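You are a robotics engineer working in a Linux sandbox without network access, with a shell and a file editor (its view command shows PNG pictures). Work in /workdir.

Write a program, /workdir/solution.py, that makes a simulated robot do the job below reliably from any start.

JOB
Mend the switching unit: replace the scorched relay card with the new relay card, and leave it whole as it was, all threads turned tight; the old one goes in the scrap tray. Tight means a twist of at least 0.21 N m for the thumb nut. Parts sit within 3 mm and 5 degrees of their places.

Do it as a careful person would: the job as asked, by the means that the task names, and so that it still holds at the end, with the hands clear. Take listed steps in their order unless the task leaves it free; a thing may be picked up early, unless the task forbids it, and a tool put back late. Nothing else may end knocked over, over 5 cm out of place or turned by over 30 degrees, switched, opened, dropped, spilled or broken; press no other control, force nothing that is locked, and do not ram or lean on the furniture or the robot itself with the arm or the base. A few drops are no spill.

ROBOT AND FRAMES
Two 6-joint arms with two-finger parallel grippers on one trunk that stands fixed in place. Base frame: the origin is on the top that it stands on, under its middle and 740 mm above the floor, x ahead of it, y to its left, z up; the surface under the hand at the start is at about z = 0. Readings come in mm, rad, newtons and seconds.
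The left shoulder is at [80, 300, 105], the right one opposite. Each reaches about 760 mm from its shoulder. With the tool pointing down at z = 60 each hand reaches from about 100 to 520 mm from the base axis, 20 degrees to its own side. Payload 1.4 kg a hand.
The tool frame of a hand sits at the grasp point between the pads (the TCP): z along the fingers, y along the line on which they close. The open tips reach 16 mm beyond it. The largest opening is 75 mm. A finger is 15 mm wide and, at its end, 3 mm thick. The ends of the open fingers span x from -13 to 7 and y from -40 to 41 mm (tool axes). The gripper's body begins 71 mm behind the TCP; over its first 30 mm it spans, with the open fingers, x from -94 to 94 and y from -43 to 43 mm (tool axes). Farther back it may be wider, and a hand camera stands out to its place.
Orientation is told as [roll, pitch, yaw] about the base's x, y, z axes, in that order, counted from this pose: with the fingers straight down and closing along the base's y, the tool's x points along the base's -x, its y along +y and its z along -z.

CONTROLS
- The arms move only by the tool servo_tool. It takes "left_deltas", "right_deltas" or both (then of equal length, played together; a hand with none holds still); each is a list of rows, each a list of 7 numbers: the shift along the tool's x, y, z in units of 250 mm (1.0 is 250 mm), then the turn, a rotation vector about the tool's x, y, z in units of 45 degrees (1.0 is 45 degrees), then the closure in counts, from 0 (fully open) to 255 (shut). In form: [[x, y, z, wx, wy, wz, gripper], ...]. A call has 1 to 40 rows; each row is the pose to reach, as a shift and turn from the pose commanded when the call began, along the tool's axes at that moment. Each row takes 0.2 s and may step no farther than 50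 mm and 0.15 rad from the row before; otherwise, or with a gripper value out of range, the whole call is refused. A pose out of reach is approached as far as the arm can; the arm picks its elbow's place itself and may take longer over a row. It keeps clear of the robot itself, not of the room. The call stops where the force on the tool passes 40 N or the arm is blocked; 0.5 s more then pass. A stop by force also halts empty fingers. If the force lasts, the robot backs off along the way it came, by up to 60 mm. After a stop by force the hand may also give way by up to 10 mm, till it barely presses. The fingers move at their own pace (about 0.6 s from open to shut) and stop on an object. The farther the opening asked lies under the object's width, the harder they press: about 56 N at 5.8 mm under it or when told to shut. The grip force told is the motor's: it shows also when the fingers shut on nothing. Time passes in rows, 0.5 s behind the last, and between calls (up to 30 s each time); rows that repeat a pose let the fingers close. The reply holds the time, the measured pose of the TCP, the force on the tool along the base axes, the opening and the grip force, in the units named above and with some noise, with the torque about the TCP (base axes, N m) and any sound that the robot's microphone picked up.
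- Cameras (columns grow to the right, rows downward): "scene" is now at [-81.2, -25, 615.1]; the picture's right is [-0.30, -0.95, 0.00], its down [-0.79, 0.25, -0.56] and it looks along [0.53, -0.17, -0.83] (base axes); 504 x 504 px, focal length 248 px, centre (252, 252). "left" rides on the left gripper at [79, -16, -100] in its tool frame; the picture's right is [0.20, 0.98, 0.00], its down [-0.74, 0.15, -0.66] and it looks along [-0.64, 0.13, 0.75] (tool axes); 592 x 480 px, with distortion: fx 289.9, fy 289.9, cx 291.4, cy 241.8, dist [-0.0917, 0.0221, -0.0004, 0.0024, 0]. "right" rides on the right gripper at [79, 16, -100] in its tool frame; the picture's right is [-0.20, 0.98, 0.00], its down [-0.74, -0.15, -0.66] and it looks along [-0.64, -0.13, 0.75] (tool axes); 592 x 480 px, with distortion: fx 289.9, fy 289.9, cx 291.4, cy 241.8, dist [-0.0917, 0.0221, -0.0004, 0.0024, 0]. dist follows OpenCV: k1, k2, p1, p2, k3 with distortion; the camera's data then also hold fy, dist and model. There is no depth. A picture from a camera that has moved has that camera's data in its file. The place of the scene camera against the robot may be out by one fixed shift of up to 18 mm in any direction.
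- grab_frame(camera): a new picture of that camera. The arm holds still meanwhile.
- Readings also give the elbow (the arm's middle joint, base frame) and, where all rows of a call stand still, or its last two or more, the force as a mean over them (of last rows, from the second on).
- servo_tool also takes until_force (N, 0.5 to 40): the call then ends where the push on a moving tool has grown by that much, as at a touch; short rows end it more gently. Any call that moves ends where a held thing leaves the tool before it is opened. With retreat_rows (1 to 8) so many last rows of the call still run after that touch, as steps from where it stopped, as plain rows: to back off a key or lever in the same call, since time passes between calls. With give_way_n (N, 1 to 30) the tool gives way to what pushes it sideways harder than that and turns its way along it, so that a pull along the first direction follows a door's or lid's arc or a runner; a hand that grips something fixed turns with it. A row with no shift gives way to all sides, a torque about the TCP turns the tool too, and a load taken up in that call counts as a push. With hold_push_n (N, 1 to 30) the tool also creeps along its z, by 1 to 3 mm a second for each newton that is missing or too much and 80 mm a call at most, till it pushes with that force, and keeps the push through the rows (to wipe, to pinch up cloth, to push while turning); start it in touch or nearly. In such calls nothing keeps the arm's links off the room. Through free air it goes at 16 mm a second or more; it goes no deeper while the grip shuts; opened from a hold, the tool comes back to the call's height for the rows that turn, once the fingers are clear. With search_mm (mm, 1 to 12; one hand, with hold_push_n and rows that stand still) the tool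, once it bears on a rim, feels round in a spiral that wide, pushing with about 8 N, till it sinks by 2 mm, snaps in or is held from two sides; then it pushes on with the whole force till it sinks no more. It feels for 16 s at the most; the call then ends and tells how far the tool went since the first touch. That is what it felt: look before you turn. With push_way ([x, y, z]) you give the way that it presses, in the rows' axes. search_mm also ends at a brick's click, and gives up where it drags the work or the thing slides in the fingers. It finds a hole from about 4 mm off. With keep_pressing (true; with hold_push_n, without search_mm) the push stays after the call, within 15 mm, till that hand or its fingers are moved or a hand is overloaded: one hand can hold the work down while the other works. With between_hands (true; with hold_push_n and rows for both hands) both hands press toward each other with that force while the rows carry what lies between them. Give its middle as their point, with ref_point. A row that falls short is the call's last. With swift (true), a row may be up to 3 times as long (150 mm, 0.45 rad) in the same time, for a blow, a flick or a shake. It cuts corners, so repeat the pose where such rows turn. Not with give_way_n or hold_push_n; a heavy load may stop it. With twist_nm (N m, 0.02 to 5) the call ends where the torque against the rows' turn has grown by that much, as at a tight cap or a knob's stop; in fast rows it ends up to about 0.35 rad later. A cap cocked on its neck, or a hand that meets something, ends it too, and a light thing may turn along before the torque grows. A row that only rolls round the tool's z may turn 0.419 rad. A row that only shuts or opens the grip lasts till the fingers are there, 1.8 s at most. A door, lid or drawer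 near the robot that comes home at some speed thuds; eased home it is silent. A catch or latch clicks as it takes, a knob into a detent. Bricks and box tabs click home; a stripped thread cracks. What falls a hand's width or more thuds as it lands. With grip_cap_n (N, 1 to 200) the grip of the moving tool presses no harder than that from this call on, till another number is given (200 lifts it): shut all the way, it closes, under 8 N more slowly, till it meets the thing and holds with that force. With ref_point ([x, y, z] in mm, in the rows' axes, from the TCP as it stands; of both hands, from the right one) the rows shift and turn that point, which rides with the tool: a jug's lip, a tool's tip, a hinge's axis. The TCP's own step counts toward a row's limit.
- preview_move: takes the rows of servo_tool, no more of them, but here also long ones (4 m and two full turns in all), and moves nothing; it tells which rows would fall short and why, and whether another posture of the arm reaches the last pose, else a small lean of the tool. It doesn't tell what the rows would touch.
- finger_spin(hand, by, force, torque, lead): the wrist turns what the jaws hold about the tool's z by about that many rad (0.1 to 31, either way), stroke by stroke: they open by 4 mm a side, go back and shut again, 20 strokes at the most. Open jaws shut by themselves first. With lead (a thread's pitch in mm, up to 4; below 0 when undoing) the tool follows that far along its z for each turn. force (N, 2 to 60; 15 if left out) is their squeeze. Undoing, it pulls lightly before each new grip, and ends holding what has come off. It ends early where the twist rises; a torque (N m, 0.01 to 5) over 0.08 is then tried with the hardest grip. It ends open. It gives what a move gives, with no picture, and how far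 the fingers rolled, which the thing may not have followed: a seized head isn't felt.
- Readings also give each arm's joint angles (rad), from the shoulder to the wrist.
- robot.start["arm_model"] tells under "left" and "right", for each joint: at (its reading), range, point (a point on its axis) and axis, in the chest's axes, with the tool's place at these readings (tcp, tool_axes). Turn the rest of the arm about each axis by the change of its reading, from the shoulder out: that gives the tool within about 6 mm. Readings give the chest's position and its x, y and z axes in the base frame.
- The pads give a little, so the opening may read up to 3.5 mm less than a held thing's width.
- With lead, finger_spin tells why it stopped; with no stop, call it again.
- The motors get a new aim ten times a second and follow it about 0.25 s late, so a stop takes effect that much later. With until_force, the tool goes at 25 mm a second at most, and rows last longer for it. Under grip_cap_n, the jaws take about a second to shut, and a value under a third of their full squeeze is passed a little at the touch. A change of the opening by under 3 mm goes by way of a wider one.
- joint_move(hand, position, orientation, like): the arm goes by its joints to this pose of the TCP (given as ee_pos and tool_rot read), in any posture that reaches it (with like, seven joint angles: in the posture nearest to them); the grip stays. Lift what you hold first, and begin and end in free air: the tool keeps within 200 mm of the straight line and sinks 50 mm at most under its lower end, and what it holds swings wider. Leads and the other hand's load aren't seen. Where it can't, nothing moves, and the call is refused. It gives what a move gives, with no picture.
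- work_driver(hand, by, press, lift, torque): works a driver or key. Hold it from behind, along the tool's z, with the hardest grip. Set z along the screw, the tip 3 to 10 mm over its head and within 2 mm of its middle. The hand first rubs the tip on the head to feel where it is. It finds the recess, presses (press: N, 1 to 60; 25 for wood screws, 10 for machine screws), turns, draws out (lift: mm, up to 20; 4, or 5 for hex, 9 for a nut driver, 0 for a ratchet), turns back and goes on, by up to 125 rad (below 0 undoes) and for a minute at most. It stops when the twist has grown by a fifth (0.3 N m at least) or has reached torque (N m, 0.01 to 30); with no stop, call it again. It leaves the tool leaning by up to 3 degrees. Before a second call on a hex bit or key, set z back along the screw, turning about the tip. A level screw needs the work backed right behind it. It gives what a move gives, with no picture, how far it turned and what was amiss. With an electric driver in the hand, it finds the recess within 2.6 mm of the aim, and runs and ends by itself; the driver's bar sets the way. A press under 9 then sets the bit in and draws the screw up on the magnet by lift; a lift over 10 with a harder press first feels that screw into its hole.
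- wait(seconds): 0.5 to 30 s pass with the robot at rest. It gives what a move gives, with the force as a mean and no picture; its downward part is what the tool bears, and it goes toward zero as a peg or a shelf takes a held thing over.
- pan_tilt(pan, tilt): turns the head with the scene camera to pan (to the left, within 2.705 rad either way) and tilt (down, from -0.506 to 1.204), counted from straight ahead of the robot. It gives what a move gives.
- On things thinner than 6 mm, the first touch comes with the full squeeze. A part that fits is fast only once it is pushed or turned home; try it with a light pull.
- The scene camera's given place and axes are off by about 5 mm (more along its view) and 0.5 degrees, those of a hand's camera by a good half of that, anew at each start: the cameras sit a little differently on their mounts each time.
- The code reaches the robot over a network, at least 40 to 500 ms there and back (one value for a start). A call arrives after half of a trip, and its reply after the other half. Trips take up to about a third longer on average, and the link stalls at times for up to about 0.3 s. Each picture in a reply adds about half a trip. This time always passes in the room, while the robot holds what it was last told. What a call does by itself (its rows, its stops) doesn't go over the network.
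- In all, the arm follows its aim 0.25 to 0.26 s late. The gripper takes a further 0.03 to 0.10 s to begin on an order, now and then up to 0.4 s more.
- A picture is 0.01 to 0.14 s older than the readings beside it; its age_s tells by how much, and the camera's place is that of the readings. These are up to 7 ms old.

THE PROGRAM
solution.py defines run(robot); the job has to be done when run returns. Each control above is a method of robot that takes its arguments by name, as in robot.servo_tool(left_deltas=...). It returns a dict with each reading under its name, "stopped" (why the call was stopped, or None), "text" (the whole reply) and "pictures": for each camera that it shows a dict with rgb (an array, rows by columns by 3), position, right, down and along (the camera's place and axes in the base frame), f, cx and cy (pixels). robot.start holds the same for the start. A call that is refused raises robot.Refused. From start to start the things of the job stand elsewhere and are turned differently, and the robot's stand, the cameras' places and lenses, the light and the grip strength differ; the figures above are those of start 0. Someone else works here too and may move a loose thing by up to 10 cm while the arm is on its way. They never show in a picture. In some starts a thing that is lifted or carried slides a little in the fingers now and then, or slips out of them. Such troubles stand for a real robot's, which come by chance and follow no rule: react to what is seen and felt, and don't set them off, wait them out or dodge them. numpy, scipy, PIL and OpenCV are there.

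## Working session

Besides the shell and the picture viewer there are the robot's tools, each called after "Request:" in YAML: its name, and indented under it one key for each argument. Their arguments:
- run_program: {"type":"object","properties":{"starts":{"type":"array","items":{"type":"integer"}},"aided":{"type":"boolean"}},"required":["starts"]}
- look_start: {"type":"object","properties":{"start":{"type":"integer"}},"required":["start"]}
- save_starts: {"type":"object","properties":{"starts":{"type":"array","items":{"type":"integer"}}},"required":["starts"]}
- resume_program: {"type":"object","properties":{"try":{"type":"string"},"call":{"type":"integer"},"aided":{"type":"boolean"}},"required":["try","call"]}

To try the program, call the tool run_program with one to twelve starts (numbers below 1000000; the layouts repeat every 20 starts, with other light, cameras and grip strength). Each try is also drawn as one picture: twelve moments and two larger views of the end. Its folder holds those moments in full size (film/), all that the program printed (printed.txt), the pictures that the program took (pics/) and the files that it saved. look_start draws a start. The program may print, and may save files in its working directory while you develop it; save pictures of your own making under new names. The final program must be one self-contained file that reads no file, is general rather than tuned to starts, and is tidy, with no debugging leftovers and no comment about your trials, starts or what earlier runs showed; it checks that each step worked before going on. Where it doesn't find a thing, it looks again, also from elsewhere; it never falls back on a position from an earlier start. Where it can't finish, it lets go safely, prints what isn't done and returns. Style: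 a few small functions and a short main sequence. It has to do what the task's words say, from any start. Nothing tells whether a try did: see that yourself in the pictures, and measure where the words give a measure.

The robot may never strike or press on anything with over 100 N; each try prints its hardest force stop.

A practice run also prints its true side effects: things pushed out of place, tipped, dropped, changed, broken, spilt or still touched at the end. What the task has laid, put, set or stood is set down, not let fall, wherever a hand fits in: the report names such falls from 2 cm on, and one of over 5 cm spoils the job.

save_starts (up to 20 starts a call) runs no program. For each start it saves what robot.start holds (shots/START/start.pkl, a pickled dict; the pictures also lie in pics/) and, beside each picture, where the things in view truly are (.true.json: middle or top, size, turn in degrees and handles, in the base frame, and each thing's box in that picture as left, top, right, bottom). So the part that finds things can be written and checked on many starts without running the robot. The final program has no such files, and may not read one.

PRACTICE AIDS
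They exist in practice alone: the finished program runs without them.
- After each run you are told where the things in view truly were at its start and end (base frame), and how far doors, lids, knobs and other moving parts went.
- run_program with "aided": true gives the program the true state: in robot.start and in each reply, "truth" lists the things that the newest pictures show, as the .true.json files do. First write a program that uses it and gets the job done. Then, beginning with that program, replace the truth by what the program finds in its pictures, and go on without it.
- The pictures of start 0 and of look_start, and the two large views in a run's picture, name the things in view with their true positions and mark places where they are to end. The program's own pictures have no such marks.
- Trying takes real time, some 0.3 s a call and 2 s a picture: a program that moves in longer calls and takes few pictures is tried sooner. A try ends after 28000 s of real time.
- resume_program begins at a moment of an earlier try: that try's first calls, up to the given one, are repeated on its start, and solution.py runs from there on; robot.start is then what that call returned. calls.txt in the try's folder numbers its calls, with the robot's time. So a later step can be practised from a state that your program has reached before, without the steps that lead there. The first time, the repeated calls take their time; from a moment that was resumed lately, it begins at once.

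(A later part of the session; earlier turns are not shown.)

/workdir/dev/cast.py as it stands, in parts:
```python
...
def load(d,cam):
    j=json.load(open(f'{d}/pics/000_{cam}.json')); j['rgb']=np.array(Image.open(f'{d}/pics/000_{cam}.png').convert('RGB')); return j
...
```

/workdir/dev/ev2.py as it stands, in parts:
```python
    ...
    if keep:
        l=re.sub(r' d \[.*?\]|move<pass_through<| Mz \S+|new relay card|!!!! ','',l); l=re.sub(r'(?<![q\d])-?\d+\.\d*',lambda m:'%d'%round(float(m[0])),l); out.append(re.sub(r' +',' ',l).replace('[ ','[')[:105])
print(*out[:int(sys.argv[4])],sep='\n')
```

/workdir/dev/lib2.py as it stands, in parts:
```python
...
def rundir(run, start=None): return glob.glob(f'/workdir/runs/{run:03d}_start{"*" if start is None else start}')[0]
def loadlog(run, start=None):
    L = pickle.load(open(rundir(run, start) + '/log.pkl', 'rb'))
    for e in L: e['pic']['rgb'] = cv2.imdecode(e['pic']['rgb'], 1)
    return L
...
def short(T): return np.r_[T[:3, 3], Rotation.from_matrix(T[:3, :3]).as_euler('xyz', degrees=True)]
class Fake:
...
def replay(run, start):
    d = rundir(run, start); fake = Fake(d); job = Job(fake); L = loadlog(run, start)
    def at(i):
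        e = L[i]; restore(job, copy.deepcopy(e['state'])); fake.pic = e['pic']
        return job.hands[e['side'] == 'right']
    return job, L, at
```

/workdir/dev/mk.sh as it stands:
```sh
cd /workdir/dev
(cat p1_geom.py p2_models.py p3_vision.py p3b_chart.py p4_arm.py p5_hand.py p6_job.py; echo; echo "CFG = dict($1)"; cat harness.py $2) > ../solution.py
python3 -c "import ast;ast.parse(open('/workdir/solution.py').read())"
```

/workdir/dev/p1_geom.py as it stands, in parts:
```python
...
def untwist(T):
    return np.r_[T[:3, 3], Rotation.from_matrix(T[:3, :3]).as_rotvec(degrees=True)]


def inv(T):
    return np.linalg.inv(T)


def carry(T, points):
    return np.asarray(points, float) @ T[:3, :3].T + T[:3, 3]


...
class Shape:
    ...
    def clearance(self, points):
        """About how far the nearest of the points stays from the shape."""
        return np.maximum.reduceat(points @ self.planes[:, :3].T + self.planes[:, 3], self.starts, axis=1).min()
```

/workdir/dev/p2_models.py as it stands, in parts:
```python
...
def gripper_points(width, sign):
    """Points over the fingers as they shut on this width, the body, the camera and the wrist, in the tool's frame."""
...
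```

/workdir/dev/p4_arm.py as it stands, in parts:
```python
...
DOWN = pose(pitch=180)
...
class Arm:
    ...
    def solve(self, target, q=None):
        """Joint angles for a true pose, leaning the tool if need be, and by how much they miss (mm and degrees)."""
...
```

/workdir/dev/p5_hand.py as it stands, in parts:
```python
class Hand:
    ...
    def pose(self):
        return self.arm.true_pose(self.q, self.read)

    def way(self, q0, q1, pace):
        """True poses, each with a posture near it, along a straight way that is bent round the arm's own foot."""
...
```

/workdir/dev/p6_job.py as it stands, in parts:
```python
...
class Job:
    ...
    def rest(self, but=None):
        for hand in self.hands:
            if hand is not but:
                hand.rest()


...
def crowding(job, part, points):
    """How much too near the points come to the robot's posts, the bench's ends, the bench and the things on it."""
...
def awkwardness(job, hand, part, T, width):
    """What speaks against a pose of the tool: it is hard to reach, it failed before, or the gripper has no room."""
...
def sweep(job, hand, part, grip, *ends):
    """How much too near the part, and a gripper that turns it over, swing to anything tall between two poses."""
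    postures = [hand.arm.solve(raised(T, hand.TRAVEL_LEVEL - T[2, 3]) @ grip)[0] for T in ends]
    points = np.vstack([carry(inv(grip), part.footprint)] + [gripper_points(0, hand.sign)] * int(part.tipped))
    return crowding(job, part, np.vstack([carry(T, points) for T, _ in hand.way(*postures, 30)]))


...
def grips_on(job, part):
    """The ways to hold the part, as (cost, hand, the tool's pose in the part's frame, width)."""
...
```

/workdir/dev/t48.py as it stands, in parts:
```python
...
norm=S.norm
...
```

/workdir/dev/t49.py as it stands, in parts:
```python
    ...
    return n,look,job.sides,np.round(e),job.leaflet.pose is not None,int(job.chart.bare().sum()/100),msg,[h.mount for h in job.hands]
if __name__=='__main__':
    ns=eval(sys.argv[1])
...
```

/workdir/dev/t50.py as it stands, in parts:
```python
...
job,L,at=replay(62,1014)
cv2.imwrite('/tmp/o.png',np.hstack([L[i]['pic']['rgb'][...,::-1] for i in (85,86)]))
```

Request:
run_program:
  starts: [240,1018,1002,1006,1009,1010,1013,1016,1017,1024,1027,1035]
  aided: true

```text
start 240: the program ran to its end; ended at 1124 s after 559 calls; force stops 0; side effects: none; picture: runs/064_start240/film.png
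truly, at the start (base frame, mm): relay card middle [286.0, 124.0, 18.0], turned 172.0 degrees; clear guard middle [238.0, -92.0, 68.0], turned -90.0 degrees; link plug middle [238.0, -40.0, 50.0], turned -90.0 degrees; thumb nut middle [238.0, 6.0, 79.0], turned -90.0 degrees; link plug middle [238.0, -144.0, 50.0], turned -90.0 degrees; thumb nut middle [238.0, -190.0, 79.0], turned -90.0 degrees; scorched relay card middle [238.0, -92.0, 41.0], turned -90.0 degrees; scrap tray top [285.0, -374.0, 4.0], turned -117.0 degrees; scrap tray middle [285.0, -374.0, 15.0], turned -117.0 degrees; leaflet middle [494.0, -28.0, 133.0], turned -83.0 degrees
truly, at the end (base frame, mm): relay card middle [238.0, -92.0, 41.0], turned -90.0 degrees; clear guard middle [238.0, -92.0, 67.0], turned -90.0 degrees; link plug middle [238.0, -40.0, 50.0], turned -90.0 degrees; thumb nut middle [238.0, 6.0, 79.0], turned 39.0 degrees; link plug middle [238.0, -144.0, 50.0], turned -90.0 degrees; thumb nut middle [238.0, -190.0, 79.0], turned 132.0 degrees; scorched relay card middle [286.0, -375.0, 15.0], turned -117.0 degrees; scrap tray top [285.0, -374.0, 4.0], turned -117.0 degrees; scrap tray middle [285.0, -374.0, 15.0], turned -117.0 degrees; leaflet middle [494.0, -28.0, 133.0], turned -83.0 degrees
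The switching unit is mended.
calls 559 pics 114 real 923 cpu 101 last step 16

start 1018: the program ran to its end; ended at 476 s after 213 calls; force stops 0; side effects: none; picture: runs/064_start1018/film.png
truly, at the start (base frame, mm): relay card middle [330.0, 134.0, 13.0], turned -32.0 degrees; clear guard middle [288.0, -42.0, 68.0], turned -90.0 degrees; link plug middle [288.0, 10.0, 50.0], turned -90.0 degrees; thumb nut middle [288.0, 56.0, 79.0], turned -90.0 degrees; link plug middle [288.0, -94.0, 50.0], turned -90.0 degrees; thumb nut middle [288.0, -140.0, 79.0], turned -90.0 degrees; scorched relay card middle [288.0, -42.0, 41.0], turned -90.0 degrees; scrap tray top [300.0, -322.0, 4.0], turned -84.0 degrees; scrap tray middle [300.0, -322.0, 15.0], turned -84.0 degrees; leaflet middle [530.0, -123.0, 133.0], turned -92.0 degrees
truly, at the end (base frame, mm): relay card middle [330.0, 134.0, 13.0], turned -32.0 degrees; clear guard middle [126.0, -55.0, 4.0], turned -90.0 degrees; link plug middle [171.0, 282.0, 13.0], turned -90.0 degrees; thumb nut middle [120.0, 130.0, 8.0], turned -8.0 degrees; link plug middle [288.0, -94.0, 50.0], turned -90.0 degrees; thumb nut middle [217.0, -209.0, 8.0], turned 36.0 degrees; scorched relay card middle [288.0, -42.0, 41.0], turned -90.0 degrees; scrap tray top [300.0, -322.0, 4.0], turned -84.0 degrees; scrap tray middle [300.0, -322.0, 15.0], turned -84.0 degrees; leaflet middle [530.0, -123.0, 133.0], turned -92.0 degrees
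Mishap: the right hand was held up on its way.
Mishap: the left hand was held up on its way.
Mishap: the left hand was held up on its way.
Mishap: the left hand was held up on its way.
Mishap: the left hand was held up on its way.
Mishap: the left hand was held up on its way.
Mishap: the left hand was held up on its way.
Mishap: there is no safe way to move the left link plug.
Mishap: there is no safe way to move the left link plug.
Not done: taking off the left link plug; taking off the right link plug; scrapping the scorched relay card; putting in the new relay card; putting in the left link plug; putting in the right link plug; putting in the guard; screwing on the left thumb nut; screwing on the right thumb nut; finding the unit, the tray and the new card
calls 213 pics 34 real 977 cpu 213 last step 7

start 1002: the program ran to its end; ended at 1013 s after 580 calls; force stops 0; side effects: none; picture: runs/064_start1002/film.png
truly, at the start (base frame, mm): relay card middle [426.0, 234.0, 11.0], turned 112.0 degrees; clear guard middle [338.0, 58.0, 68.0], turned -90.0 degrees; link plug middle [338.0, 110.0, 50.0], turned -90.0 degrees; thumb nut middle [338.0, 156.0, 79.0], turned -90.0 degrees; link plug middle [338.0, 6.0, 50.0], turned -90.0 degrees; thumb nut middle [338.0, -40.0, 79.0], turned -90.0 degrees; scorched relay card middle [338.0, 58.0, 41.0], turned -90.0 degrees; scrap tray top [223.0, -201.0, 4.0], turned -72.0 degrees; scrap tray middle [223.0, -201.0, 15.0], turned -72.0 degrees; leaflet middle [618.0, 71.0, 133.0], turned -89.0 degrees
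truly, at the end (base frame, mm): relay card middle [338.0, 58.0, 41.0], turned -90.0 degrees; clear guard middle [339.0, 59.0, 67.0], turned -90.0 degrees; link plug middle [338.0, 110.0, 50.0], turned -90.0 degrees; thumb nut middle [338.0, 156.0, 79.0], turned -170.0 degrees; link plug middle [338.0, 6.0, 50.0], turned -91.0 degrees; thumb nut middle [338.0, -40.0, 79.0], turned 12.0 degrees; scorched relay card middle [224.0, -203.0, 15.0], turned -72.0 degrees; scrap tray top [223.0, -201.0, 4.0], turned -72.0 degrees; scrap tray middle [223.0, -201.0, 15.0], turned -72.0 degrees
The switching unit is mended.
calls 580 pics 119 real 927 cpu 117 last step 16

start 1006: the program ran to its end; ended at 238 s after 119 calls; force stops 0; side effects: none; picture: runs/064_start1006/film.png
truly, at the start (base frame, mm): relay card middle [266.0, 337.0, 13.0], turned 109.0 degrees; clear guard middle [338.0, 58.0, 68.0], turned -90.0 degrees; link plug middle [338.0, 110.0, 50.0], turned -90.0 degrees; thumb nut middle [338.0, 156.0, 79.0], turned -90.0 degrees; link plug middle [338.0, 6.0, 50.0], turned -90.0 degrees; thumb nut middle [338.0, -40.0, 79.0], turned -90.0 degrees; scorched relay card middle [338.0, 58.0, 41.0], turned -90.0 degrees; scrap tray top [357.0, -264.0, 4.0], turned -96.0 degrees; scrap tray middle [357.0, -264.0, 15.0], turned -96.0 degrees; leaflet middle [602.0, 38.0, 133.0], turned -90.0 degrees
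truly, at the end (base frame, mm): relay card middle [266.0, 337.0, 13.0], turned 109.0 degrees; clear guard middle [338.0, 58.0, 68.0], turned -90.0 degrees; link plug middle [338.0, 110.0, 50.0], turned -90.0 degrees; thumb nut middle [161.0, 287.0, 8.0], turned -84.0 degrees; link plug middle [338.0, 6.0, 50.0], turned -90.0 degrees; thumb nut middle [338.0, -40.0, 79.0], turned -90.0 degrees; scorched relay card middle [338.0, 58.0, 41.0], turned -90.0 degrees; scrap tray top [357.0, -264.0, 4.0], turned -96.0 degrees; scrap tray middle [357.0, -264.0, 15.0], turned -96.0 degrees
Mishap: the left hand was held up on its way.
Mishap: the left hand was held up on its way.
Mishap: the left hand was held up on its way.
Mishap: the left hand was held up on its way.
Mishap: the left hand was held up on its way.
Mishap: the left hand was held up on its way.
Mishap: the left hand was held up on its way.
Mishap: the left hand was held up on its way.
Mishap: the left hand was held up on its way.
Mishap: the left hand was held up on its way.
Mishap: the left hand was held up on its way.
Mishap: the left hand was held up on its way.
Mishap: the left hand was held up on its way.
Mishap: the left hand was held up on its way.
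Mishap: the left hand was held up on its way.
Mishap: the left hand was held up on its way.
Not done: taking off the left thumb nut; taking off the right thumb nut; taking off the guard; taking off the left link plug; taking off the right link plug; scrapping the scorched relay card; putting in the new relay card; putting in the left link plug; putting in the right link plug; putting in the guard; screwing on the left thumb nut; screwing on the right thumb nut; finding the unit, the tray and the new card; clearing the hands
calls 119 pics 13 real 214 cpu 23 last step 4

start 1009: the program ran to its end; ended at 1181 s after 639 calls; force stops 0; side effects: none; picture: runs/064_start1009/film.png
truly, at the start (base frame, mm): relay card middle [242.0, 345.0, 14.0], turned 73.0 degrees; clear guard middle [288.0, 8.0, 68.0], turned -90.0 degrees; link plug middle [288.0, 60.0, 50.0], turned -90.0 degrees; thumb nut middle [288.0, 106.0, 79.0], turned -90.0 degrees; link plug middle [288.0, -44.0, 50.0], turned -90.0 degrees; thumb nut middle [288.0, -90.0, 79.0], turned -90.0 degrees; scorched relay card middle [288.0, 8.0, 41.0], turned -90.0 degrees; scrap tray top [256.0, -299.0, 4.0], turned -110.0 degrees; scrap tray middle [256.0, -299.0, 15.0], turned -110.0 degrees; leaflet middle [503.0, 46.0, 133.0], turned -97.0 degrees
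truly, at the end (base frame, mm): relay card middle [288.0, 8.0, 41.0], turned -90.0 degrees; clear guard middle [288.0, 9.0, 67.0], turned -90.0 degrees; link plug middle [288.0, 60.0, 50.0], turned -90.0 degrees; thumb nut middle [288.0, 106.0, 79.0], turned -124.0 degrees; link plug middle [288.0, -44.0, 50.0], turned -90.0 degrees; thumb nut middle [288.0, -90.0, 79.0], turned -33.0 degrees; scorched relay card middle [255.0, -300.0, 15.0], turned -110.0 degrees; scrap tray top [256.0, -299.0, 4.0], turned -110.0 degrees; scrap tray middle [256.0, -299.0, 15.0], turned -110.0 degrees; leaflet middle [503.0, 46.0, 133.0], turned -97.0 degrees
The switching unit is mended.
calls 639 pics 135 real 2583 cpu 865 last step 16

start 1010: the program ran to its end; ended at 1287 s after 630 calls; force stops 0; side effects: none; picture: runs/064_start1010/film.png
truly, at the start (base frame, mm): relay card middle [414.0, 264.0, 11.0], turned 44.0 degrees; clear guard middle [338.0, 58.0, 68.0], turned -90.0 degrees; link plug middle [338.0, 110.0, 50.0], turned -90.0 degrees; thumb nut middle [338.0, 156.0, 79.0], turned -90.0 degrees; link plug middle [338.0, 6.0, 50.0], turned -90.0 degrees; thumb nut middle [338.0, -40.0, 79.0], turned -90.0 degrees; scorched relay card middle [338.0, 58.0, 41.0], turned -90.0 degrees; scrap tray top [245.0, -184.0, 4.0], turned -92.0 degrees; scrap tray middle [245.0, -184.0, 15.0], turned -92.0 degrees; leaflet middle [606.0, 74.0, 133.0], turned -88.0 degrees
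truly, at the end (base frame, mm): relay card middle [338.0, 58.0, 41.0], turned -90.0 degrees; clear guard middle [338.0, 59.0, 67.0], turned -90.0 degrees; link plug middle [338.0, 110.0, 50.0], turned -90.0 degrees; thumb nut middle [338.0, 156.0, 79.0], turned -140.0 degrees; link plug middle [338.0, 6.0, 50.0], turned -90.0 degrees; thumb nut middle [338.0, -40.0, 79.0], turned 157.0 degrees; scorched relay card middle [246.0, -186.0, 15.0], turned -93.0 degrees; scrap tray top [245.0, -184.0, 4.0], turned -92.0 degrees; scrap tray middle [245.0, -184.0, 15.0], turned -92.0 degrees
The switching unit is mended.
calls 630 pics 124 real 2342 cpu 615 last step 16

start 1013: the program ran to its end; ended at 1177 s after 661 calls; force stops 0; side effects: none; picture: runs/064_start1013/film.png
truly, at the start (base frame, mm): relay card middle [277.0, 339.0, 17.0], turned 153.0 degrees; clear guard middle [338.0, 8.0, 68.0], turned -90.0 degrees; link plug middle [338.0, 60.0, 50.0], turned -90.0 degrees; thumb nut middle [338.0, 106.0, 79.0], turned -90.0 degrees; link plug middle [338.0, -44.0, 50.0], turned -90.0 degrees; thumb nut middle [338.0, -90.0, 79.0], turned -90.0 degrees; scorched relay card middle [338.0, 8.0, 41.0], turned -90.0 degrees; scrap tray top [404.0, -255.0, 4.0], turned -83.0 degrees; scrap tray middle [404.0, -255.0, 15.0], turned -83.0 degrees; leaflet middle [610.0, -33.0, 133.0], turned -96.0 degrees
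truly, at the end (base frame, mm): relay card middle [338.0, 8.0, 41.0], turned -90.0 degrees; clear guard middle [338.0, 8.0, 67.0], turned -90.0 degrees; link plug middle [338.0, 60.0, 50.0], turned -90.0 degrees; thumb nut middle [338.0, 106.0, 79.0], turned -2.0 degrees; link plug middle [338.0, -44.0, 50.0], turned -90.0 degrees; thumb nut middle [338.0, -90.0, 79.0], turned 11.0 degrees; scorched relay card middle [405.0, -257.0, 15.0], turned -84.0 degrees; scrap tray top [404.0, -255.0, 4.0], turned -83.0 degrees; scrap tray middle [404.0, -255.0, 15.0], turned -83.0 degrees
Mishap: the guard slipped out of the fingers.
The switching unit is mended.
calls 661 pics 139 real 2365 cpu 634 last step 16

start 1016: the program ran to its end; ended at 1442 s after 679 calls; force stops 0; side effects: none; picture: runs/064_start1016/film.png
truly, at the start (base frame, mm): relay card middle [363.0, 220.0, 20.0], turned 97.0 degrees; clear guard middle [338.0, 8.0, 68.0], turned -90.0 degrees; link plug middle [338.0, 60.0, 50.0], turned -90.0 degrees; thumb nut middle [338.0, 106.0, 79.0], turned -90.0 degrees; link plug middle [338.0, -44.0, 50.0], turned -90.0 degrees; thumb nut middle [338.0, -90.0, 79.0], turned -90.0 degrees; scorched relay card middle [338.0, 8.0, 41.0], turned -90.0 degrees; scrap tray top [276.0, -307.0, 4.0], turned -94.0 degrees; scrap tray middle [276.0, -307.0, 15.0], turned -94.0 degrees; leaflet middle [591.0, -100.0, 133.0], turned -81.0 degrees
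truly, at the end (base frame, mm): relay card middle [338.0, 9.0, 41.0], turned -90.0 degrees; clear guard middle [338.0, 7.0, 67.0], turned -90.0 degrees; link plug middle [338.0, 60.0, 50.0], turned -90.0 degrees; thumb nut middle [338.0, 106.0, 79.0], turned -158.0 degrees; link plug middle [338.0, -44.0, 50.0], turned -90.0 degrees; thumb nut middle [338.0, -90.0, 79.0], turned -20.0 degrees; scorched relay card middle [274.0, -308.0, 15.0], turned -95.0 degrees; scrap tray top [276.0, -307.0, 4.0], turned -94.0 degrees; scrap tray middle [276.0, -307.0, 15.0], turned -94.0 degrees; leaflet middle [591.0, -100.0, 133.0], turned -81.0 degrees
The switching unit is mended.
calls 679 pics 138 real 1352 cpu 185 last step 16

start 1017: the program ran to its end; ended at 938 s after 501 calls; force stops 0; side effects: none; picture: runs/064_start1017/film.png
truly, at the start (base frame, mm): relay card middle [420.0, 272.0, 11.0], turned 95.0 degrees; clear guard middle [338.0, -42.0, 68.0], turned -90.0 degrees; link plug middle [338.0, 10.0, 50.0], turned -90.0 degrees; thumb nut middle [338.0, 56.0, 79.0], turned -90.0 degrees; link plug middle [338.0, -94.0, 50.0], turned -90.0 degrees; thumb nut middle [338.0, -140.0, 79.0], turned -90.0 degrees; scorched relay card middle [338.0, -42.0, 41.0], turned -90.0 degrees; scrap tray top [292.0, -310.0, 4.0], turned -85.0 degrees; scrap tray middle [292.0, -310.0, 15.0], turned -85.0 degrees; leaflet middle [596.0, -39.0, 133.0], turned -94.0 degrees
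truly, at the end (base frame, mm): relay card middle [338.0, -42.0, 41.0], turned -90.0 degrees; clear guard middle [339.0, -41.0, 68.0], turned -90.0 degrees; link plug middle [338.0, 10.0, 50.0], turned -90.0 degrees; thumb nut middle [338.0, 56.0, 79.0], turned 29.0 degrees; link plug middle [338.0, -94.0, 50.0], turned -90.0 degrees; scorched relay card middle [298.0, -314.0, 15.0], turned -86.0 degrees; scrap tray top [299.0, -313.0, 4.0], turned -85.0 degrees; scrap tray middle [299.0, -313.0, 15.0], turned -85.0 degrees
Mishap: there is no safe way to move the right thumb nut.
Mishap: there is no safe way to move the right thumb nut.
Mishap: there is no safe way to move the right thumb nut.
Mishap: there is no safe way to move the right thumb nut.
Mishap: there is no safe way to move the right thumb nut.
Mishap: there is no safe way to move the right thumb nut.
Mishap: there is no safe way to move the right thumb nut.
Mishap: there is no safe way to move the right thumb nut.
Not done: screwing on the right thumb nut; finding the unit, the tray and the new card
calls 501 pics 105 real 2561 cpu 960 last step 15

start 1024: the program ran to its end; ended at 1111 s after 463 calls; force stops 0; side effects: none; picture: runs/064_start1024/film.png
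truly, at the start (base frame, mm): relay card middle [296.0, 238.0, 13.0], turned 103.0 degrees; clear guard middle [238.0, -92.0, 68.0], turned -90.0 degrees; link plug middle [238.0, -40.0, 50.0], turned -90.0 degrees; thumb nut middle [238.0, 6.0, 79.0], turned -90.0 degrees; link plug middle [238.0, -144.0, 50.0], turned -90.0 degrees; thumb nut middle [238.0, -190.0, 79.0], turned -90.0 degrees; scorched relay card middle [238.0, -92.0, 41.0], turned -90.0 degrees; scrap tray middle [191.0, -411.0, 15.0], turned -92.0 degrees; leaflet middle [448.0, -72.0, 133.0], turned -100.0 degrees
truly, at the end (base frame, mm): relay card middle [238.0, -92.0, 41.0], turned -90.0 degrees; clear guard middle [135.0, 157.0, 4.0], turned -90.0 degrees; link plug middle [238.0, -40.0, 50.0], turned -90.0 degrees; thumb nut middle [278.0, 73.0, 8.0], turned 37.0 degrees; link plug middle [106.0, -183.0, 13.0], turned -89.0 degrees; thumb nut middle [230.0, -296.0, 8.0], turned 21.0 degrees; scorched relay card middle [189.0, -408.0, 15.0], turned 87.0 degrees; scrap tray top [191.0, -411.0, 4.0], turned -92.0 degrees; scrap tray middle [191.0, -411.0, 15.0], turned -92.0 degrees; leaflet middle [448.0, -72.0, 133.0], turned -100.0 degrees
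Mishap: the right hand was held up on its way.
Mishap: the left hand was held up on its way.
Mishap: the right hand was held up on its way.
Mishap: the left hand was held up on its way.
Mishap: the right hand was held up on its way.
Mishap: the right hand was held up on its way.
Mishap: the right hand was held up on its way.
Mishap: the left hand was held up on its way.
Not done: putting in the right link plug; putting in the guard; screwing on the left thumb nut; screwing on the right thumb nut; finding the unit, the tray and the new card
calls 463 pics 99 real 2297 cpu 663 last step 12

start 1027: the program ran to its end; ended at 1082 s after 625 calls; force stops 0; side effects: none; picture: runs/064_start1027/film.png
truly, at the start (base frame, mm): relay card middle [299.0, 432.0, 17.0], turned -144.0 degrees; clear guard middle [338.0, 108.0, 68.0], turned -90.0 degrees; link plug middle [338.0, 160.0, 50.0], turned -90.0 degrees; thumb nut middle [338.0, 206.0, 79.0], turned -90.0 degrees; link plug middle [338.0, 56.0, 50.0], turned -90.0 degrees; thumb nut middle [338.0, 10.0, 79.0], turned -90.0 degrees; scorched relay card middle [338.0, 108.0, 41.0], turned -90.0 degrees; scrap tray top [332.0, -217.0, 4.0], turned -97.0 degrees; scrap tray middle [332.0, -217.0, 15.0], turned -97.0 degrees; leaflet middle [545.0, 100.0, 133.0], turned -85.0 degrees
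truly, at the end (base frame, mm): relay card middle [338.0, 108.0, 41.0], turned -90.0 degrees; clear guard middle [338.0, 108.0, 67.0], turned -90.0 degrees; link plug middle [338.0, 160.0, 50.0], turned -90.0 degrees; thumb nut middle [338.0, 206.0, 79.0], turned -137.0 degrees; link plug middle [338.0, 56.0, 50.0], turned -90.0 degrees; thumb nut middle [338.0, 10.0, 79.0], turned 24.0 degrees; scorched relay card middle [334.0, -219.0, 15.0], turned -97.0 degrees; scrap tray top [332.0, -217.0, 4.0], turned -97.0 degrees; scrap tray middle [332.0, -217.0, 15.0], turned -97.0 degrees
Mishap: the new relay card slipped out of the fingers.
The switching unit is mended.
calls 625 pics 124 real 1016 cpu 129 last step 16

start 1035: the program ran to its end; ended at 922 s after 438 calls; force stops 0; side effects: none; picture: runs/064_start1035/film.png
truly, at the start (base frame, mm): relay card middle [392.0, 357.0, 18.0], turned -166.0 degrees; clear guard middle [338.0, 58.0, 68.0], turned -90.0 degrees; link plug middle [338.0, 110.0, 50.0], turned -90.0 degrees; thumb nut middle [338.0, 156.0, 79.0], turned -90.0 degrees; link plug middle [338.0, 6.0, 50.0], turned -90.0 degrees; thumb nut middle [338.0, -40.0, 79.0], turned -90.0 degrees; scorched relay card middle [338.0, 58.0, 41.0], turned -90.0 degrees; scrap tray top [211.0, -208.0, 4.0], turned -93.0 degrees; scrap tray middle [211.0, -208.0, 15.0], turned -93.0 degrees; leaflet middle [571.0, 67.0, 133.0], turned -73.0 degrees
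truly, at the end (base frame, mm): relay card middle [338.0, 59.0, 41.0], turned -90.0 degrees; clear guard middle [144.0, -24.0, 4.0], turned -98.0 degrees; thumb nut middle [167.0, 191.0, 8.0], turned 4.0 degrees; thumb nut middle [268.0, -89.0, 8.0], turned 66.0 degrees; scorched relay card middle [213.0, -207.0, 15.0], turned -95.0 degrees; scrap tray top [212.0, -208.0, 4.0], turned -94.0 degrees; scrap tray middle [212.0, -208.0, 15.0], turned -94.0 degrees; leaflet middle [571.0, 67.0, 133.0], turned -73.0 degrees
Mishap: the new relay card slipped out of the fingers.
Mishap: the left link plug is no longer where it was.
] = out[:3, :3] @ T[:3, :3]
                                ~^^^^^^^^
TypeError: 'NoneType' object is not subscriptable

calls 438 pics 99 real 1117 cpu 194 last step 13
```

```bash
cd /workdir/runs; grep -h "DISPLACED" 064_*/dev.txt | awk '{for(i=1;i<=NF;i++) if($i ~ /^[0-9]+$/){printf "%s ",$i;break}}'; echo; tail -22 064_start1035/dev.txt | grep -v "^ *[~^]" | cut -c1-140; for s in 1006 1018 1024; do echo "## $s"; grep "DISPLACED" 064_start$s/dev.txt | cut -c1-90; grep -m3 -B3 "TROUBLE" 064_start$s/dev.txt | sed 's/move<pass_through//; s/  */ /g' | cut -c1-330; done
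```

```text
10 2 2 7 6 110 67 66 37 15 13 51 24 16 6 6 79 37 34 18 7 39 33 6 10 6 9 77 6 8 45 8 125 46 123 2 18 94 33 89 37 6 9 29 9 35 19 95 31 28 8 21 84 24 
  File "solution.py", line 1258, in put_in
    _, hand, _, _, goal = pick(job, part, part.alike(home) if part.round else [home])
  File "solution.py", line 1111, in pick
    recover(job, part)
  File "solution.py", line 1398, in recover
    elif not (part is job.guard and draw_clear(job, part)):
  File "solution.py", line 1378, in draw_clear
    costs = [plan.cost + crowding(job, guard, carry(raised(plan.goal, 8), guard.footprint)) for plan in plans]
  File "solution.py", line 59, in raised
    return moved(T, [0, 0, height])
  File "solution.py", line 53, in moved
    out[:3, :3] = out[:3, :3] @ T[:3, :3]
TypeError: 'NoneType' object is not subscriptable

436 PIC 96 left <module><_run_code<_run_module_as_main
437 PIC 97 right <module><_run_code<_run_module_as_main
438 PIC 98 scene <module><_run_code<_run_module_as_main
## 1006
!!!! DISPLACED left thumb nut 110 [163.2 282.4   0.    0.    0.    0.2]
87 t201 L jaws<let_go<lower 1 [162. 282.9 20.2 -0.2 -1.5 -59.8] F [1.8, 0.7, 0.0] Mz -0.06 op 42.9 
88 t202 L <let_go 3 [162. 283.1 20.4 -0.2 -1.5 -59.8] F [-0.5, -0.3, -0.8] Mz 0.02 op 42.9 left hand out of reach, approached as far as the arm can: row 1 (row 1: the arm would meet the robot's body; short by 9.0 mm and 0.0 rad)
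89 t204 L back_off<pass_through<let_go 2 [162. 283.1 20.4 -0.2 -1.6 -59.8] F [-0.1, 0.1, -1.5] Mz 0.02 op 42.9 left hand out of reach, approached as far as the arm can: row 2 (row 2: the arm would meet the robot's body; short by 30.0 mm and 0.0 rad)
!!!! TROUBLE the left hand was held up on its way
==== step 4 lay_aside left thumb nut call 89 real 199 cpu 22
90 t205 L <rest 20 [162.1 283.1 20.4 -0.2 -1.6 -59.8] F [0.9, -0.1, 0.1] Mz -0.01 op 42.9 left hand out of reach, approached as far as the arm can: row 1 (row 1: the arm would meet the robot's body; short by 25.0 mm and 0.0 rad)
91 t206 L back_off<pass_through<rest 2 [162. 282.4 20.6 -0.1 -1.7 -59.9] F [0.3, 0.3, -0.4] Mz 0.0 op 42.9 left hand out of reach, approached as far as the arm can: row 2 (row 2: the arm would meet the robot's body; short by 31.0 mm and 0.0 rad)
!!!! TROUBLE the left hand was held up on its way
--
==== step 4 lay_aside left thumb nut call 93 real 201 cpu 22
94 t210 L <rest 20 [162.2 282. 20.7 -0.1 -1.7 -59.9] F [0.4, 0.7, -0.7] Mz 0.0 op 42.9 left hand out of reach, approached as far as the arm can: row 1 (row 1: the arm would meet the robot's body; short by 25.0 mm and 0.0 rad)
95 t211 L back_off<pass_through<rest 2 [162.3 282. 20.7 -0.1 -1.7 -59.9] F [1.0, 0.9, -0.5] Mz -0.03 op 42.9 left hand out of reach, approached as far as the arm can: row 2 (row 2: the arm would meet the robot's body; short by 28.0 mm and 0.0 rad)
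!!!! TROUBLE the left hand was held up on its way
## 1018
!!!! DISPLACED left thumb nut 8 [128.  121.9   0.    0.    0.   -0.7]
!!!! DISPLACED right thumb nut 125 [ 122.9 -214.6    0.     0.     0.    -0.7]
!!!! DISPLACED guard 46 [132.1 -62.3   0.    0.    0.   -0.7]
!!!! DISPLACED left link plug 123 [180.6 274.9   0.    0.    0.   -0.7]
 unit q0.93 n316 innov [ 1.8 -1. 0.5 -0. -0.3 0.2]
146 t304 R <go 4 [ 124.9 -217.3 58.6 -0.3 0.2 119.1] F [-0.4, 0.2, 0.0] Mz -0.03 op 28.7 right hand out of reach, approached as far as the arm can: row 1 (row 1: the arm would meet the robot's body; short by 8.0 mm and 0.0 rad)
147 t305 R back_off<pass_through<go 1 [ 125. -217.4 58.7 -0.3 0.2 119.2] F [0.7, -2.0, -1.1] Mz 0.1 op 28.7 
!!!! TROUBLE the right hand was held up on its way
--
195 t390 L jaws<let_go<lower 1 [180. 274.4 30. -0.2 0.2 -90.7] F [-0.8, -1.3, 0.3] Mz 0.03 op 38.7 
196 t391 L <let_go 3 [179.5 274.6 30.7 -0.3 0.2 -90.7] F [-0.7, -0.4, -4.4] Mz 0.01 op 38.7 left hand out of reach, approached as far as the arm can: row 1 (row 1: the arm would meet the robot's body; short by 8.0 mm and 0.0 rad)
197 t392 L back_off<pass_through<let_go 2 [180.5 274.2 32.8 -0. 0.1 -90.8] F [0.5, -1.0, -1.6] Mz 0.06 op 38.7 left hand out of reach, approached as far as the arm can: row 2 (row 2: the arm would meet the robot's body; short by 27.0 mm and 0.0 rad)
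!!!! TROUBLE the left hand was held up on its way
==== step 7 lay_aside left link plug call 197 real 323 cpu 44
198 t393 L <rest 20 [181.3 273.6 33.4 0. 0.1 -90.9] F [0.7, 1.1, -0.3] Mz -0.02 op 38.7 left hand out of reach, approached as far as the arm can: row 1 (row 1: the arm would meet the robot's body; short by 29.0 mm and 0.0 rad)
199 t394 L back_off<pass_through<rest 2 [181.4 273.5 33.4 0. 0.1 -90.9] F [0.0, 0.3, -0.8] Mz 0.01 op 38.7 left hand out of reach, approached as far as the arm can: row 2 (row 2: the arm would meet the robot's body; short by 29.0 mm and 0.0 rad)
!!!! TROUBLE the left hand was held up on its way
## 1024
!!!! DISPLACED left thumb nut 2 [281.7  69.8   0.    0.    0.    0.8]
!!!! DISPLACED right thumb nut 18 [ 240.3 -302.2    0.     0.     0.     0.8]
!!!! DISPLACED guard 94 [142.8 151.2   0.    0.    0.    0.8]
!!!! DISPLACED left link plug 33 [374.6 162.4   0.    0.    0.    0.8]
!!!! DISPLACED right link plug 89 [ 115.6 -190.2    0.     0.     0.     0.8]
358 t676 R <go 2 [ 116.1 -190.3 71.4 0.1 -0.1 1. ] F [0.9, 0.5, 0.0] Mz 0.0 op 55.8 right hand out of reach, approached as far as the arm can: row 1 (row 1: the arm would meet the robot's body; short by 12.0 mm and 0.0 rad)
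359 t677 R <go 2 [ 116.1 -190.3 71.4 0.1 -0.1 1. ] F [-0.4, -0.4, 0.7] Mz -0.07 op 55.8 right hand out of reach, approached as far as the arm can: row 1 (row 1: the arm would meet the robot's body; short by 11.0 mm and 0.0 rad)
360 t678 R back_off<go 3 [ 115.2 -189. 144.6 1.7 -1.5 -0.4] F [0.3, -1.8, -0.6] Mz 0.03 op 55.8 right hand out of reach, approached as far as the arm can: row 3 (row 3: joint 4 at its end (1 is at the shoulder); short by 27.0 mm and 0.0 rad)
!!!! TROUBLE the right hand was held up on its way
--
375 t737 L <go 4 [ 115.4 -185.9 52.7 0.2 -26.8 -88.6] F [0.3, 0.1, 1.5] Mz 0.01 op 41.7 left hand out of reach, approached as far as the arm can: row 1 (row 1: the arm would meet the robot's body; short by 7.0 mm and 0.0 rad)
376 t738 L <go 4 [ 115.4 -185.9 52.6 0.2 -26.8 -88.6] F [0.0, 0.0, 0.6] Mz 0.05 op 41.7 left hand out of reach, approached as far as the arm can: row 1 (row 1: the arm would meet the robot's body; short by 7.0 mm and 0.0 rad)
377 t739 L back_off<go 3 [ 112.5 -190.7 156.2 0.2 -28.1 -88.6] F [-0.2, 9.1, -4.3] Mz -0.01 op 41.7 
!!!! TROUBLE the left hand was held up on its way
--
388 t798 R <go 2 [ 114.8 -190.4 71.9 -0.7 0.4 1.4] F [-0.9, 0.1, 0.7] Mz -0.03 op 55.8 right hand out of reach, approached as far as the arm can: row 1 (row 1: the arm would meet the robot's body; short by 12.0 mm and 0.0 rad)
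389 t799 R <go 2 [ 114.8 -190.4 71.9 -0.7 0.4 1.4] F [-0.5, 0.5, -0.2] Mz -0.03 op 55.8 right hand out of reach, approached as far as the arm can: row 1 (row 1: the arm would meet the robot's body; short by 12.0 mm and 0.0 rad)
390 t800 R back_off<go 3 [ 112.2 -190.3 136. -1.4 0.3 1.8] F [-0.3, -3.4, -3.9] Mz 0.03 op 55.8 right hand out of reach, approached as far as the arm can: row 3 (row 3: joint 4 at its end (1 is at the shoulder); short by 31.0 mm and 0.0 rad)
!!!! TROUBLE the right hand was held up on its way
```

```bash
cd /workdir/dev; cat > x_prev.py <<'P'
def run(robot):
    job = Job(robot); hand = job.hands[0]; job.rest(); rng = np.random.default_rng(); out = []
    while len(out) < 350:
        if rng.random() < 0.65: a, d = rng.uniform(-1.6, 1.0), rng.uniform(70, 175); xy = hand.arm.foot + d * np.array([np.cos(a), np.sin(a)])
        elif rng.random() < 0.5: a, d = rng.uniform(-1, 1.3), rng.uniform(60, 140); xy = d * np.array([np.cos(a), np.sin(a)])
        else: a, d = rng.uniform(0.6, 1.6), rng.uniform(90, 170); xy = job.hands[1].arm.foot + d * np.array([np.cos(a), np.sin(a)])
        T = pose(*xy, rng.choice([20, 28, 45, 70, 100, 130]), rng.uniform(0, 360), rng.choice([0, 0, -14, 14, -26, 26])) @ DOWN
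        q, miss = hand.arm.solve(T)
        if miss > 1: continue
        path = [P for P, _ in hand.way(hand.q, q, 30)]; path = path[::-1][::3][::-1]
        rows = [[*untwist(inv(hand.read) @ P) / hand.ROW_UNITS, 100] for P in path]
        try: r = robot.preview_move(left_deltas=rows)
        except robot.Refused as e: print(e); continue
        out.append((T, q, len(rows), {k: v for k, v in r.items() if k != 'pictures'}))
    pickle.dump(out, open('prev.pkl', 'wb'))
P
sh mk.sh "" x_prev.py; cd ../runs; grep -n "step 15" -A14 064_start1017/dev.txt | head -40 | sed 's/move<pass_through//; s/  */ /g' | cut -c1-150 | grep -v "unit q"; grep "DISPLACED" 064_start1017/dev.txt | cut -c1-90;  grep -A40 "step 13" 064_start1035/dev.txt | grep "identify\|guard q" | cut -c1-190
```

```text
735:==== step 15 screw_on right thumb nut call 487 real 753 cpu 89
736-488 t899 L <rest 16 [286.7 343.9 168. -0.2 -0.1 10.8] F [5.4, -1.6, 1.0] Mz 0.05 op 48.3 
737-489 t903 R <travel 20 [ 222.8 -180.9 120. -0. 0.4 -59.9] F [1.1, -1.0, 0.6] Mz 0.02 op 75.2 
738-490 t905 R <go 4 [ 221.5 -179.8 70.9 0.3 0. -60.3] F [1.5, -0.7, 1.4] Mz 0.06 op 75.2 
739-491 PIC 100 right grab<look<close_look<pick
741- right thumb nut q0.00 n0 [-123.6 -150.5 -0. 0. 0. -0. ] d [ 0. 0. 0. -0. -0. -0.] err [ 87.4 130.5 -0.9] true yaw 56.0 tilt 0
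742- right thumb nut q0.00 n0 [-123.6 -150.5 -0. 0. 0. -0. ] d [ 0. 0. 0. -0. -0. -0.] err [ 87.4 130.5 -0.9] true yaw 56.0 tilt 0
743-!!!! SEARCH right thumb nut
744-492 t910 R <rest 21 [ 267.9 -397.3 167.5 -0.6 -3.3 -26.1] F [-1.4, 2.2, -1.4] Mz -0.04 op 75.2 
745-493 PIC 101 scene grab<survey<charts<search
747-494 t916 R <travel 19 [ 220.7 -182.8 121.1 -0.3 0.3 -53.3] F [1.7, -2.0, -2.3] Mz 0.07 op 75.2 
748-495 t917 R <go 2 [ 222.1 -178.4 149.8 0.5 0.1 -53.7] F [-0.1, 0.3, -1.5] Mz 0.05 op 75.2 
749-496 PIC 102 right grab<look<look_at<charts
--
762:==== step 15 screw_on right thumb nut call 501 real 2516 cpu 916
763-!!!! TROUBLE there is no safe way to move the right thumb nut
764:==== step 15 screw_on right thumb nut call 501 real 2522 cpu 922
765-!!!! TROUBLE there is no safe way to move the right thumb nut
766:==== step 15 screw_on right thumb nut call 501 real 2529 cpu 928
767-!!!! TROUBLE there is no safe way to move the right thumb nut
768:==== step 15 screw_on right thumb nut call 501 real 2535 cpu 934
769-!!!! TROUBLE there is no safe way to move the right thumb nut
770:==== step 15 screw_on right thumb nut call 501 real 2541 cpu 940
771-!!!! TROUBLE there is no safe way to move the right thumb nut
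772:==== step 15 screw_on right thumb nut call 501 real 2547 cpu 947
773-!!!! TROUBLE there is no safe way to move the right thumb nut
774:==== step 15 screw_on right thumb nut call 501 real 2554 cpu 953
775-!!!! TROUBLE there is no safe way to move the right thumb nut
!!!! DISPLACED left thumb nut 9 [190.8 199.5   0.    0.    0.   -0.1]
!!!! DISPLACED right thumb nut 77 [ 211.5 -274.5    0.     0.     0.    -0.1]
!!!! DISPLACED guard 6 [158.1 -76.4   0.    0.    0.   -0.1]
!!!! DISPLACED left link plug 8 [279.4 237.4   0.    0.    0.   -0.1]
!!!! DISPLACED right link plug 45 [ 205.8 -232.9    0.     0.     0.    29.9]
     guard q0.00 n0 [-146.4  -33.9    0.    -0.     0.     0. ] d [ 0.  0.  0. -0. -0.  0.] err [80.6 49.1  0. ] true yaw 0.0 tilt 0
     guard q0.00 n6 [-167.5  -33.9    0.8   -0.6   -1.3   -7.5] d [-21.1  -0.    0.8  -0.7  -1.3  -7.5] err [59.4 49.2  0.8] true yaw 0.0 tilt 0
     identify True trace [-230.5  -81.7    0. ] [(array([-227.,  -83.,    4.]), -90.0, 0)]
     guard q1.00 n229 [-227.7  -82.7   -0.5   -0.     0.1   -0.3] d [ 0. -0. -0.  0.  0.  0.] err [-0.7  0.3 -0.5] true yaw 0.0 tilt 0
     identify True trace [-215.5  -81.7    0. ] [(array([-212.,  -84.,    4.]), -91.0, 0)]
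     guard q1.00 n189 [-212.1  -82.1   -0.2    0.8    0.1  178.7] d [-0.  0.  0. -0.  0. -0.] err [-0.1  2.  -0.2] true yaw -1.0 tilt 0
```

Request:
run_program:
  starts: [1006,1013]
  aided: true

```text
start 1006: the program ran to its end; ended at 122 s after 352 calls; force stops 0; side effects: none; picture: runs/065_start1006/film.png
truly, at the start (base frame, mm): relay card middle [266.0, 337.0, 13.0], turned 109.0 degrees; clear guard middle [338.0, 58.0, 68.0], turned -90.0 degrees; link plug middle [338.0, 110.0, 50.0], turned -90.0 degrees; thumb nut middle [338.0, 156.0, 79.0], turned -90.0 degrees; link plug middle [338.0, 6.0, 50.0], turned -90.0 degrees; thumb nut middle [338.0, -40.0, 79.0], turned -90.0 degrees; scorched relay card middle [338.0, 58.0, 41.0], turned -90.0 degrees; scrap tray top [357.0, -264.0, 4.0], turned -96.0 degrees; scrap tray middle [357.0, -264.0, 15.0], turned -96.0 degrees; leaflet middle [602.0, 38.0, 133.0], turned -90.0 degrees
truly, at the end (base frame, mm): relay card middle [266.0, 337.0, 13.0], turned 109.0 degrees; clear guard middle [338.0, 58.0, 68.0], turned -90.0 degrees; link plug middle [338.0, 110.0, 50.0], turned -90.0 degrees; thumb nut middle [338.0, 156.0, 79.0], turned -90.0 degrees; link plug middle [338.0, 6.0, 50.0], turned -90.0 degrees; thumb nut middle [338.0, -40.0, 79.0], turned -90.0 degrees; scorched relay card middle [338.0, 58.0, 41.0], turned -90.0 degrees; scrap tray top [357.0, -264.0, 4.0], turned -96.0 degrees; scrap tray middle [357.0, -264.0, 15.0], turned -96.0 degrees

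start 1013: the program ran to its end; ended at 28 s after 352 calls; force stops 0; side effects: none; picture: runs/065_start1013/film.png
truly, at the start (base frame, mm): relay card middle [277.0, 339.0, 17.0], turned 153.0 degrees; clear guard middle [338.0, 8.0, 68.0], turned -90.0 degrees; link plug middle [338.0, 60.0, 50.0], turned -90.0 degrees; thumb nut middle [338.0, 106.0, 79.0], turned -90.0 degrees; link plug middle [338.0, -44.0, 50.0], turned -90.0 degrees; thumb nut middle [338.0, -90.0, 79.0], turned -90.0 degrees; scorched relay card middle [338.0, 8.0, 41.0], turned -90.0 degrees; scrap tray top [404.0, -255.0, 4.0], turned -83.0 degrees; scrap tray middle [404.0, -255.0, 15.0], turned -83.0 degrees; leaflet middle [610.0, -33.0, 133.0], turned -96.0 degrees
truly, at the end (base frame, mm): relay card middle [277.0, 339.0, 17.0], turned 153.0 degrees; clear guard middle [338.0, 8.0, 68.0], turned -90.0 degrees; link plug middle [338.0, 60.0, 50.0], turned -90.0 degrees; thumb nut middle [338.0, 106.0, 79.0], turned -90.0 degrees; link plug middle [338.0, -44.0, 50.0], turned -90.0 degrees; thumb nut middle [338.0, -90.0, 79.0], turned -90.0 degrees; scorched relay card middle [338.0, 8.0, 41.0], turned -90.0 degrees; scrap tray top [404.0, -255.0, 4.0], turned -83.0 degrees; scrap tray middle [404.0, -255.0, 15.0], turned -83.0 degrees
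```

```bash
cd /workdir/dev; cat > t53.py <<'P'
from lib2 import *
import re,collections
D=[e for d in glob.glob('/workdir/runs/065_*') for e in pickle.load(open(d+'/prev.pkl','rb'))]
job=Job(Fake(rundir(62,1015))); hand=job.hands[0]
if __name__=='__main__':
    print(list(D[0][3])); seen=collections.Counter(re.sub(r'-?\d+\.?\d*','#',e[3]['text'])[:110] for e in D); print(seen.most_common(6))
    print(next(e[3]['text'] for e in D if 'body' in e[3]['text'])[:700])
P
python3 t53.py
```

```text
['stopped', 'text', 'left hand would fall short', 'truth']
[('every row is in reach', 307), ("left hand would fall short: row # (row #: the arm would meet the robot's body; short by # mm and # rad; no cle", 167), ("left hand would fall short: row #, # (row #: the arm would meet the robot's body; short by # mm and # rad; no ", 91), ("left hand would fall short: row #, #, # (row #: the arm would meet the robot's body; short by # mm and # rad; ", 53), ("left hand would fall short: row #, #, #, # (row #: the arm would meet the robot's body; short by # mm and # ra", 26), ("left hand would fall short: row #, #, #, #, # (row #: the arm would meet the robot's body; short by # mm and #", 15)]
left hand would fall short: row 4, 5, 6 (row 4: the arm would meet the robot's body; short by 18.0 mm and 0.035 rad; no clear posture reaches the last pose from here)
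```

```bash
cd /workdir/dev; cat > t54.py <<'P'
from t53 import *
posts=[np.zeros(2),job.hands[0].arm.foot,job.hands[1].arm.foot]
R=[]
for T,q,n,r in D:
    t=r['text']; bad='short' in t and str(n) in re.findall(r'\d+',t.split('(')[0]); anybad='short' in t
    P=carry(T,gripper_points(45,1)); d=[norm(P[:,:2]-p).min() for p in posts]; k=int(np.argmin(np.array(d)+[20,0,0]))
    R.append((k,d[k],bad,anybad,norm(T[:2,3]-posts[k]),T[2,3],q[2],P[norm(P[:,:2]-posts[k]).argmin(),2]))
R=np.array(R,float)
for k in range(3):
    r=R[R[:,0]==k]; print('post',k,*['%d:%d/%d/%d'%(lo,r[m,2].sum(),r[m,3].sum(),m.sum()) for lo in range(0,130,10) if (m:=(r[:,1]>=lo)&(r[:,1]<lo+10)).any()])
print(R[(R[:,2]>0)&(R[:,1]>62)].round(1)[:25])
P
python3 t54.py
```

```text
post 0 0:35/35/38 10:18/18/25 20:12/12/18 30:5/5/17 40:2/2/12 50:5/5/12 60:1/1/10 70:1/1/5 80:0/0/2 90:0/0/1
post 1 0:54/54/61 10:54/54/66 20:41/41/49 30:46/46/55 40:30/32/42 50:27/27/54 60:23/23/57 70:12/12/34 80:3/3/39 90:1/1/28 100:1/1/31 110:0/0/7 120:0/0/1
post 2 20:2/2/2 30:5/5/5 40:2/2/3 50:1/1/2 60:4/4/5 70:0/0/4 80:6/6/9 90:0/0/5 100:0/0/1
[[  1.   72.    1.    1.  137.3  28.    2.6  96. ]
 [  1.   69.4   1.    1.  133.   20.    2.6  88. ]
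 [  2.   80.8   1.    1.  154.2  20.    0.9  75.8]
 [  1.   72.2   1.    1.  133.9  70.    2.4 149.5]
 [  1.   65.5   1.    1.  119.   70.    2.4 138. ]
 [  1.   62.    1.    1.  121.2  45.    2.5 113. ]
 [  1.   65.4   1.    1.  114.7  70.    2.4 135.5]
 [  1.   84.3   1.    1.  142.8  45.    2.4 113. ]
 [  1.   69.1   1.    1.  149.2  70.    2.4 138. ]
 [  1.   68.2   1.    1.  134.4  20.    2.6  83.6]
 [  0.   68.3   1.    1.  176.4  28.    1.  108. ]
 [  1.   63.5   1.    1.  126.2  28.    2.6  96. ]
 [  1.   84.6   1.    1.  121.6  20.    2.4  27.2]
 [  2.   82.4   1.    1.  142.2  45.    0.7 113.4]
 [  1.   75.8   1.    1.  137.7  70.    2.4 138. ]
 [  1.   86.4   1.    1.  158.8  70.    2.5 125.8]
 [  1.   70.6   1.    1.  133.1  45.    2.5 113. ]
 [  2.   86.3   1.    1.  148.6 100.    1.1 162.1]
 [  1.   71.7   1.    1.  153.1  28.    2.6  96. ]
 [  1.   64.2   1.    1.  135.9  20.    2.6 102.4]
 [  1.   79.    1.    1.  141.4  70.    2.4 138. ]
 [  1.   73.7   1.    1.  136.   28.    2.6  96.4]
 [  1.   63.3   1.    1.  111.9  45.    2.5 149.8]
 [  2.   85.1   1.    1.  147.3  20.    1.3  88. ]
 [  1.   63.8   1.    1.  122.6  45.    2.5 113. ]]
```

```bash
cd /workdir/runs; sed -n '/step 13/,$p' 064_start1035/dev.txt | grep "guard q\|draw_clear\|identify" | tail -n +5 | sed 's/move<pass_through//; s/  */ /g; s/ d \[[^]]*\]//' | cut -c1-190; sed -n 750,761p 064_start1017/dev.txt | grep "nut\|identify" | sed 's/  */ /g'| cut -c1-170; cd ../dev; cat > t55.py <<'P'
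from lib2 import *
job,L,at=replay(64,1017); at(len(L)-1)
part=job.nuts[1]; print(short(part.pose),[h.arm.errors[:3] for h in job.hands], short(job.tray.pose))
R=[]
for cost,hand,grip,width in grips_on(job,part):
    T=part.pose@grip; P=carry(T,gripper_points(width,hand.sign)); R.append((round(min(999,awkwardness(job,hand,part,T,width))),hand.side,short(T@DOWN)[3:].round(),round(crowding(job,part,P)),round(job.tray.shape.clearance(carry(inv(job.tray.pose),P)),1),round(sweep(job,hand,part,grip,part.pose,part.pose))))
for r in sorted(R,key=first)[:3]: print(*r)
a=L[-2]['pic']['rgb']
L=loadlog(64,1035)
cv2.imwrite('/tmp/o.png',np.hstack([a,L[95]['pic']['rgb']])[...,::-1])
P
python3 t55.py
```

```text
420 t872 R <draw_clear 28 [167. -35.2 56.4 0.8 -0.3 89.5] F [0.3, 0.5, -1.3] Mz -0.02 op 9.9 
 identify True trace [-215.5 -81.7 0. ] [(array([-212., -84., 4.]), -91.0, 0)]
 guard q1.00 n189 [-212.1 -82.1 -0.2 0.8 0.1 178.7] err [-0.1 2. -0.2] true yaw -1.0 tilt 0
430 t901 L <draw_clear 28 [181.2 -38.7 55.7 -0.4 -0.7 -90.8] F [0.4, 0.0, -1.3] Mz 0.01 op 10.2 
 identify True trace [-197.5 -81.7 0. ] [(array([-194., -82., 4.]), -98.0, 0)]
 guard q0.78 n185 [-197.1 -80.2 -2.7 0.5 6.9 172.2] err [-3.5 1.9 -2.7] true yaw -8.0 tilt 0
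 elif not (part is job.guard and draw_clear(job, part)):
 File "solution.py", line 1378, in draw_clear
 identify True trace [-211.3 -280.1 -0. ] [(array([ 0., 98., 79.]), 29.0, 0), (array([-211., -281., 8.]), -34.0, 0)]
 right thumb nut q0.95 n90 [-210.6 -281.6 0.6 -0.1 0.2 89.8] d [-0. -0. 0. -0. -0. -0.] err [ 0.4 -0.6 -0.3] true yaw 56.0 tilt 0
 plan right thumb nut 251.3 right [ -3.6 0. 20. 0. -14. 0. ] [ 345.6 -127.7 72. -0. 0. 29.9]
!!!! TROUBLE there is no safe way to move the right thumb nut
[ 134.78 -310.95    0.55   -0.19   -0.12   -0.29] [array([11.97, 13.42, -1.57]), array([-4.69, 14.66, -1.41])] [ 305.71 -300.37   -0.52   -0.     -0.      4.44]
201 right [ -0. -26. -30.] 183 56.2 84
202 right [ -0. -14.  -0.] 185 53.0 84
203 right [ -0. -14. -30.] 185 45.1 84
```

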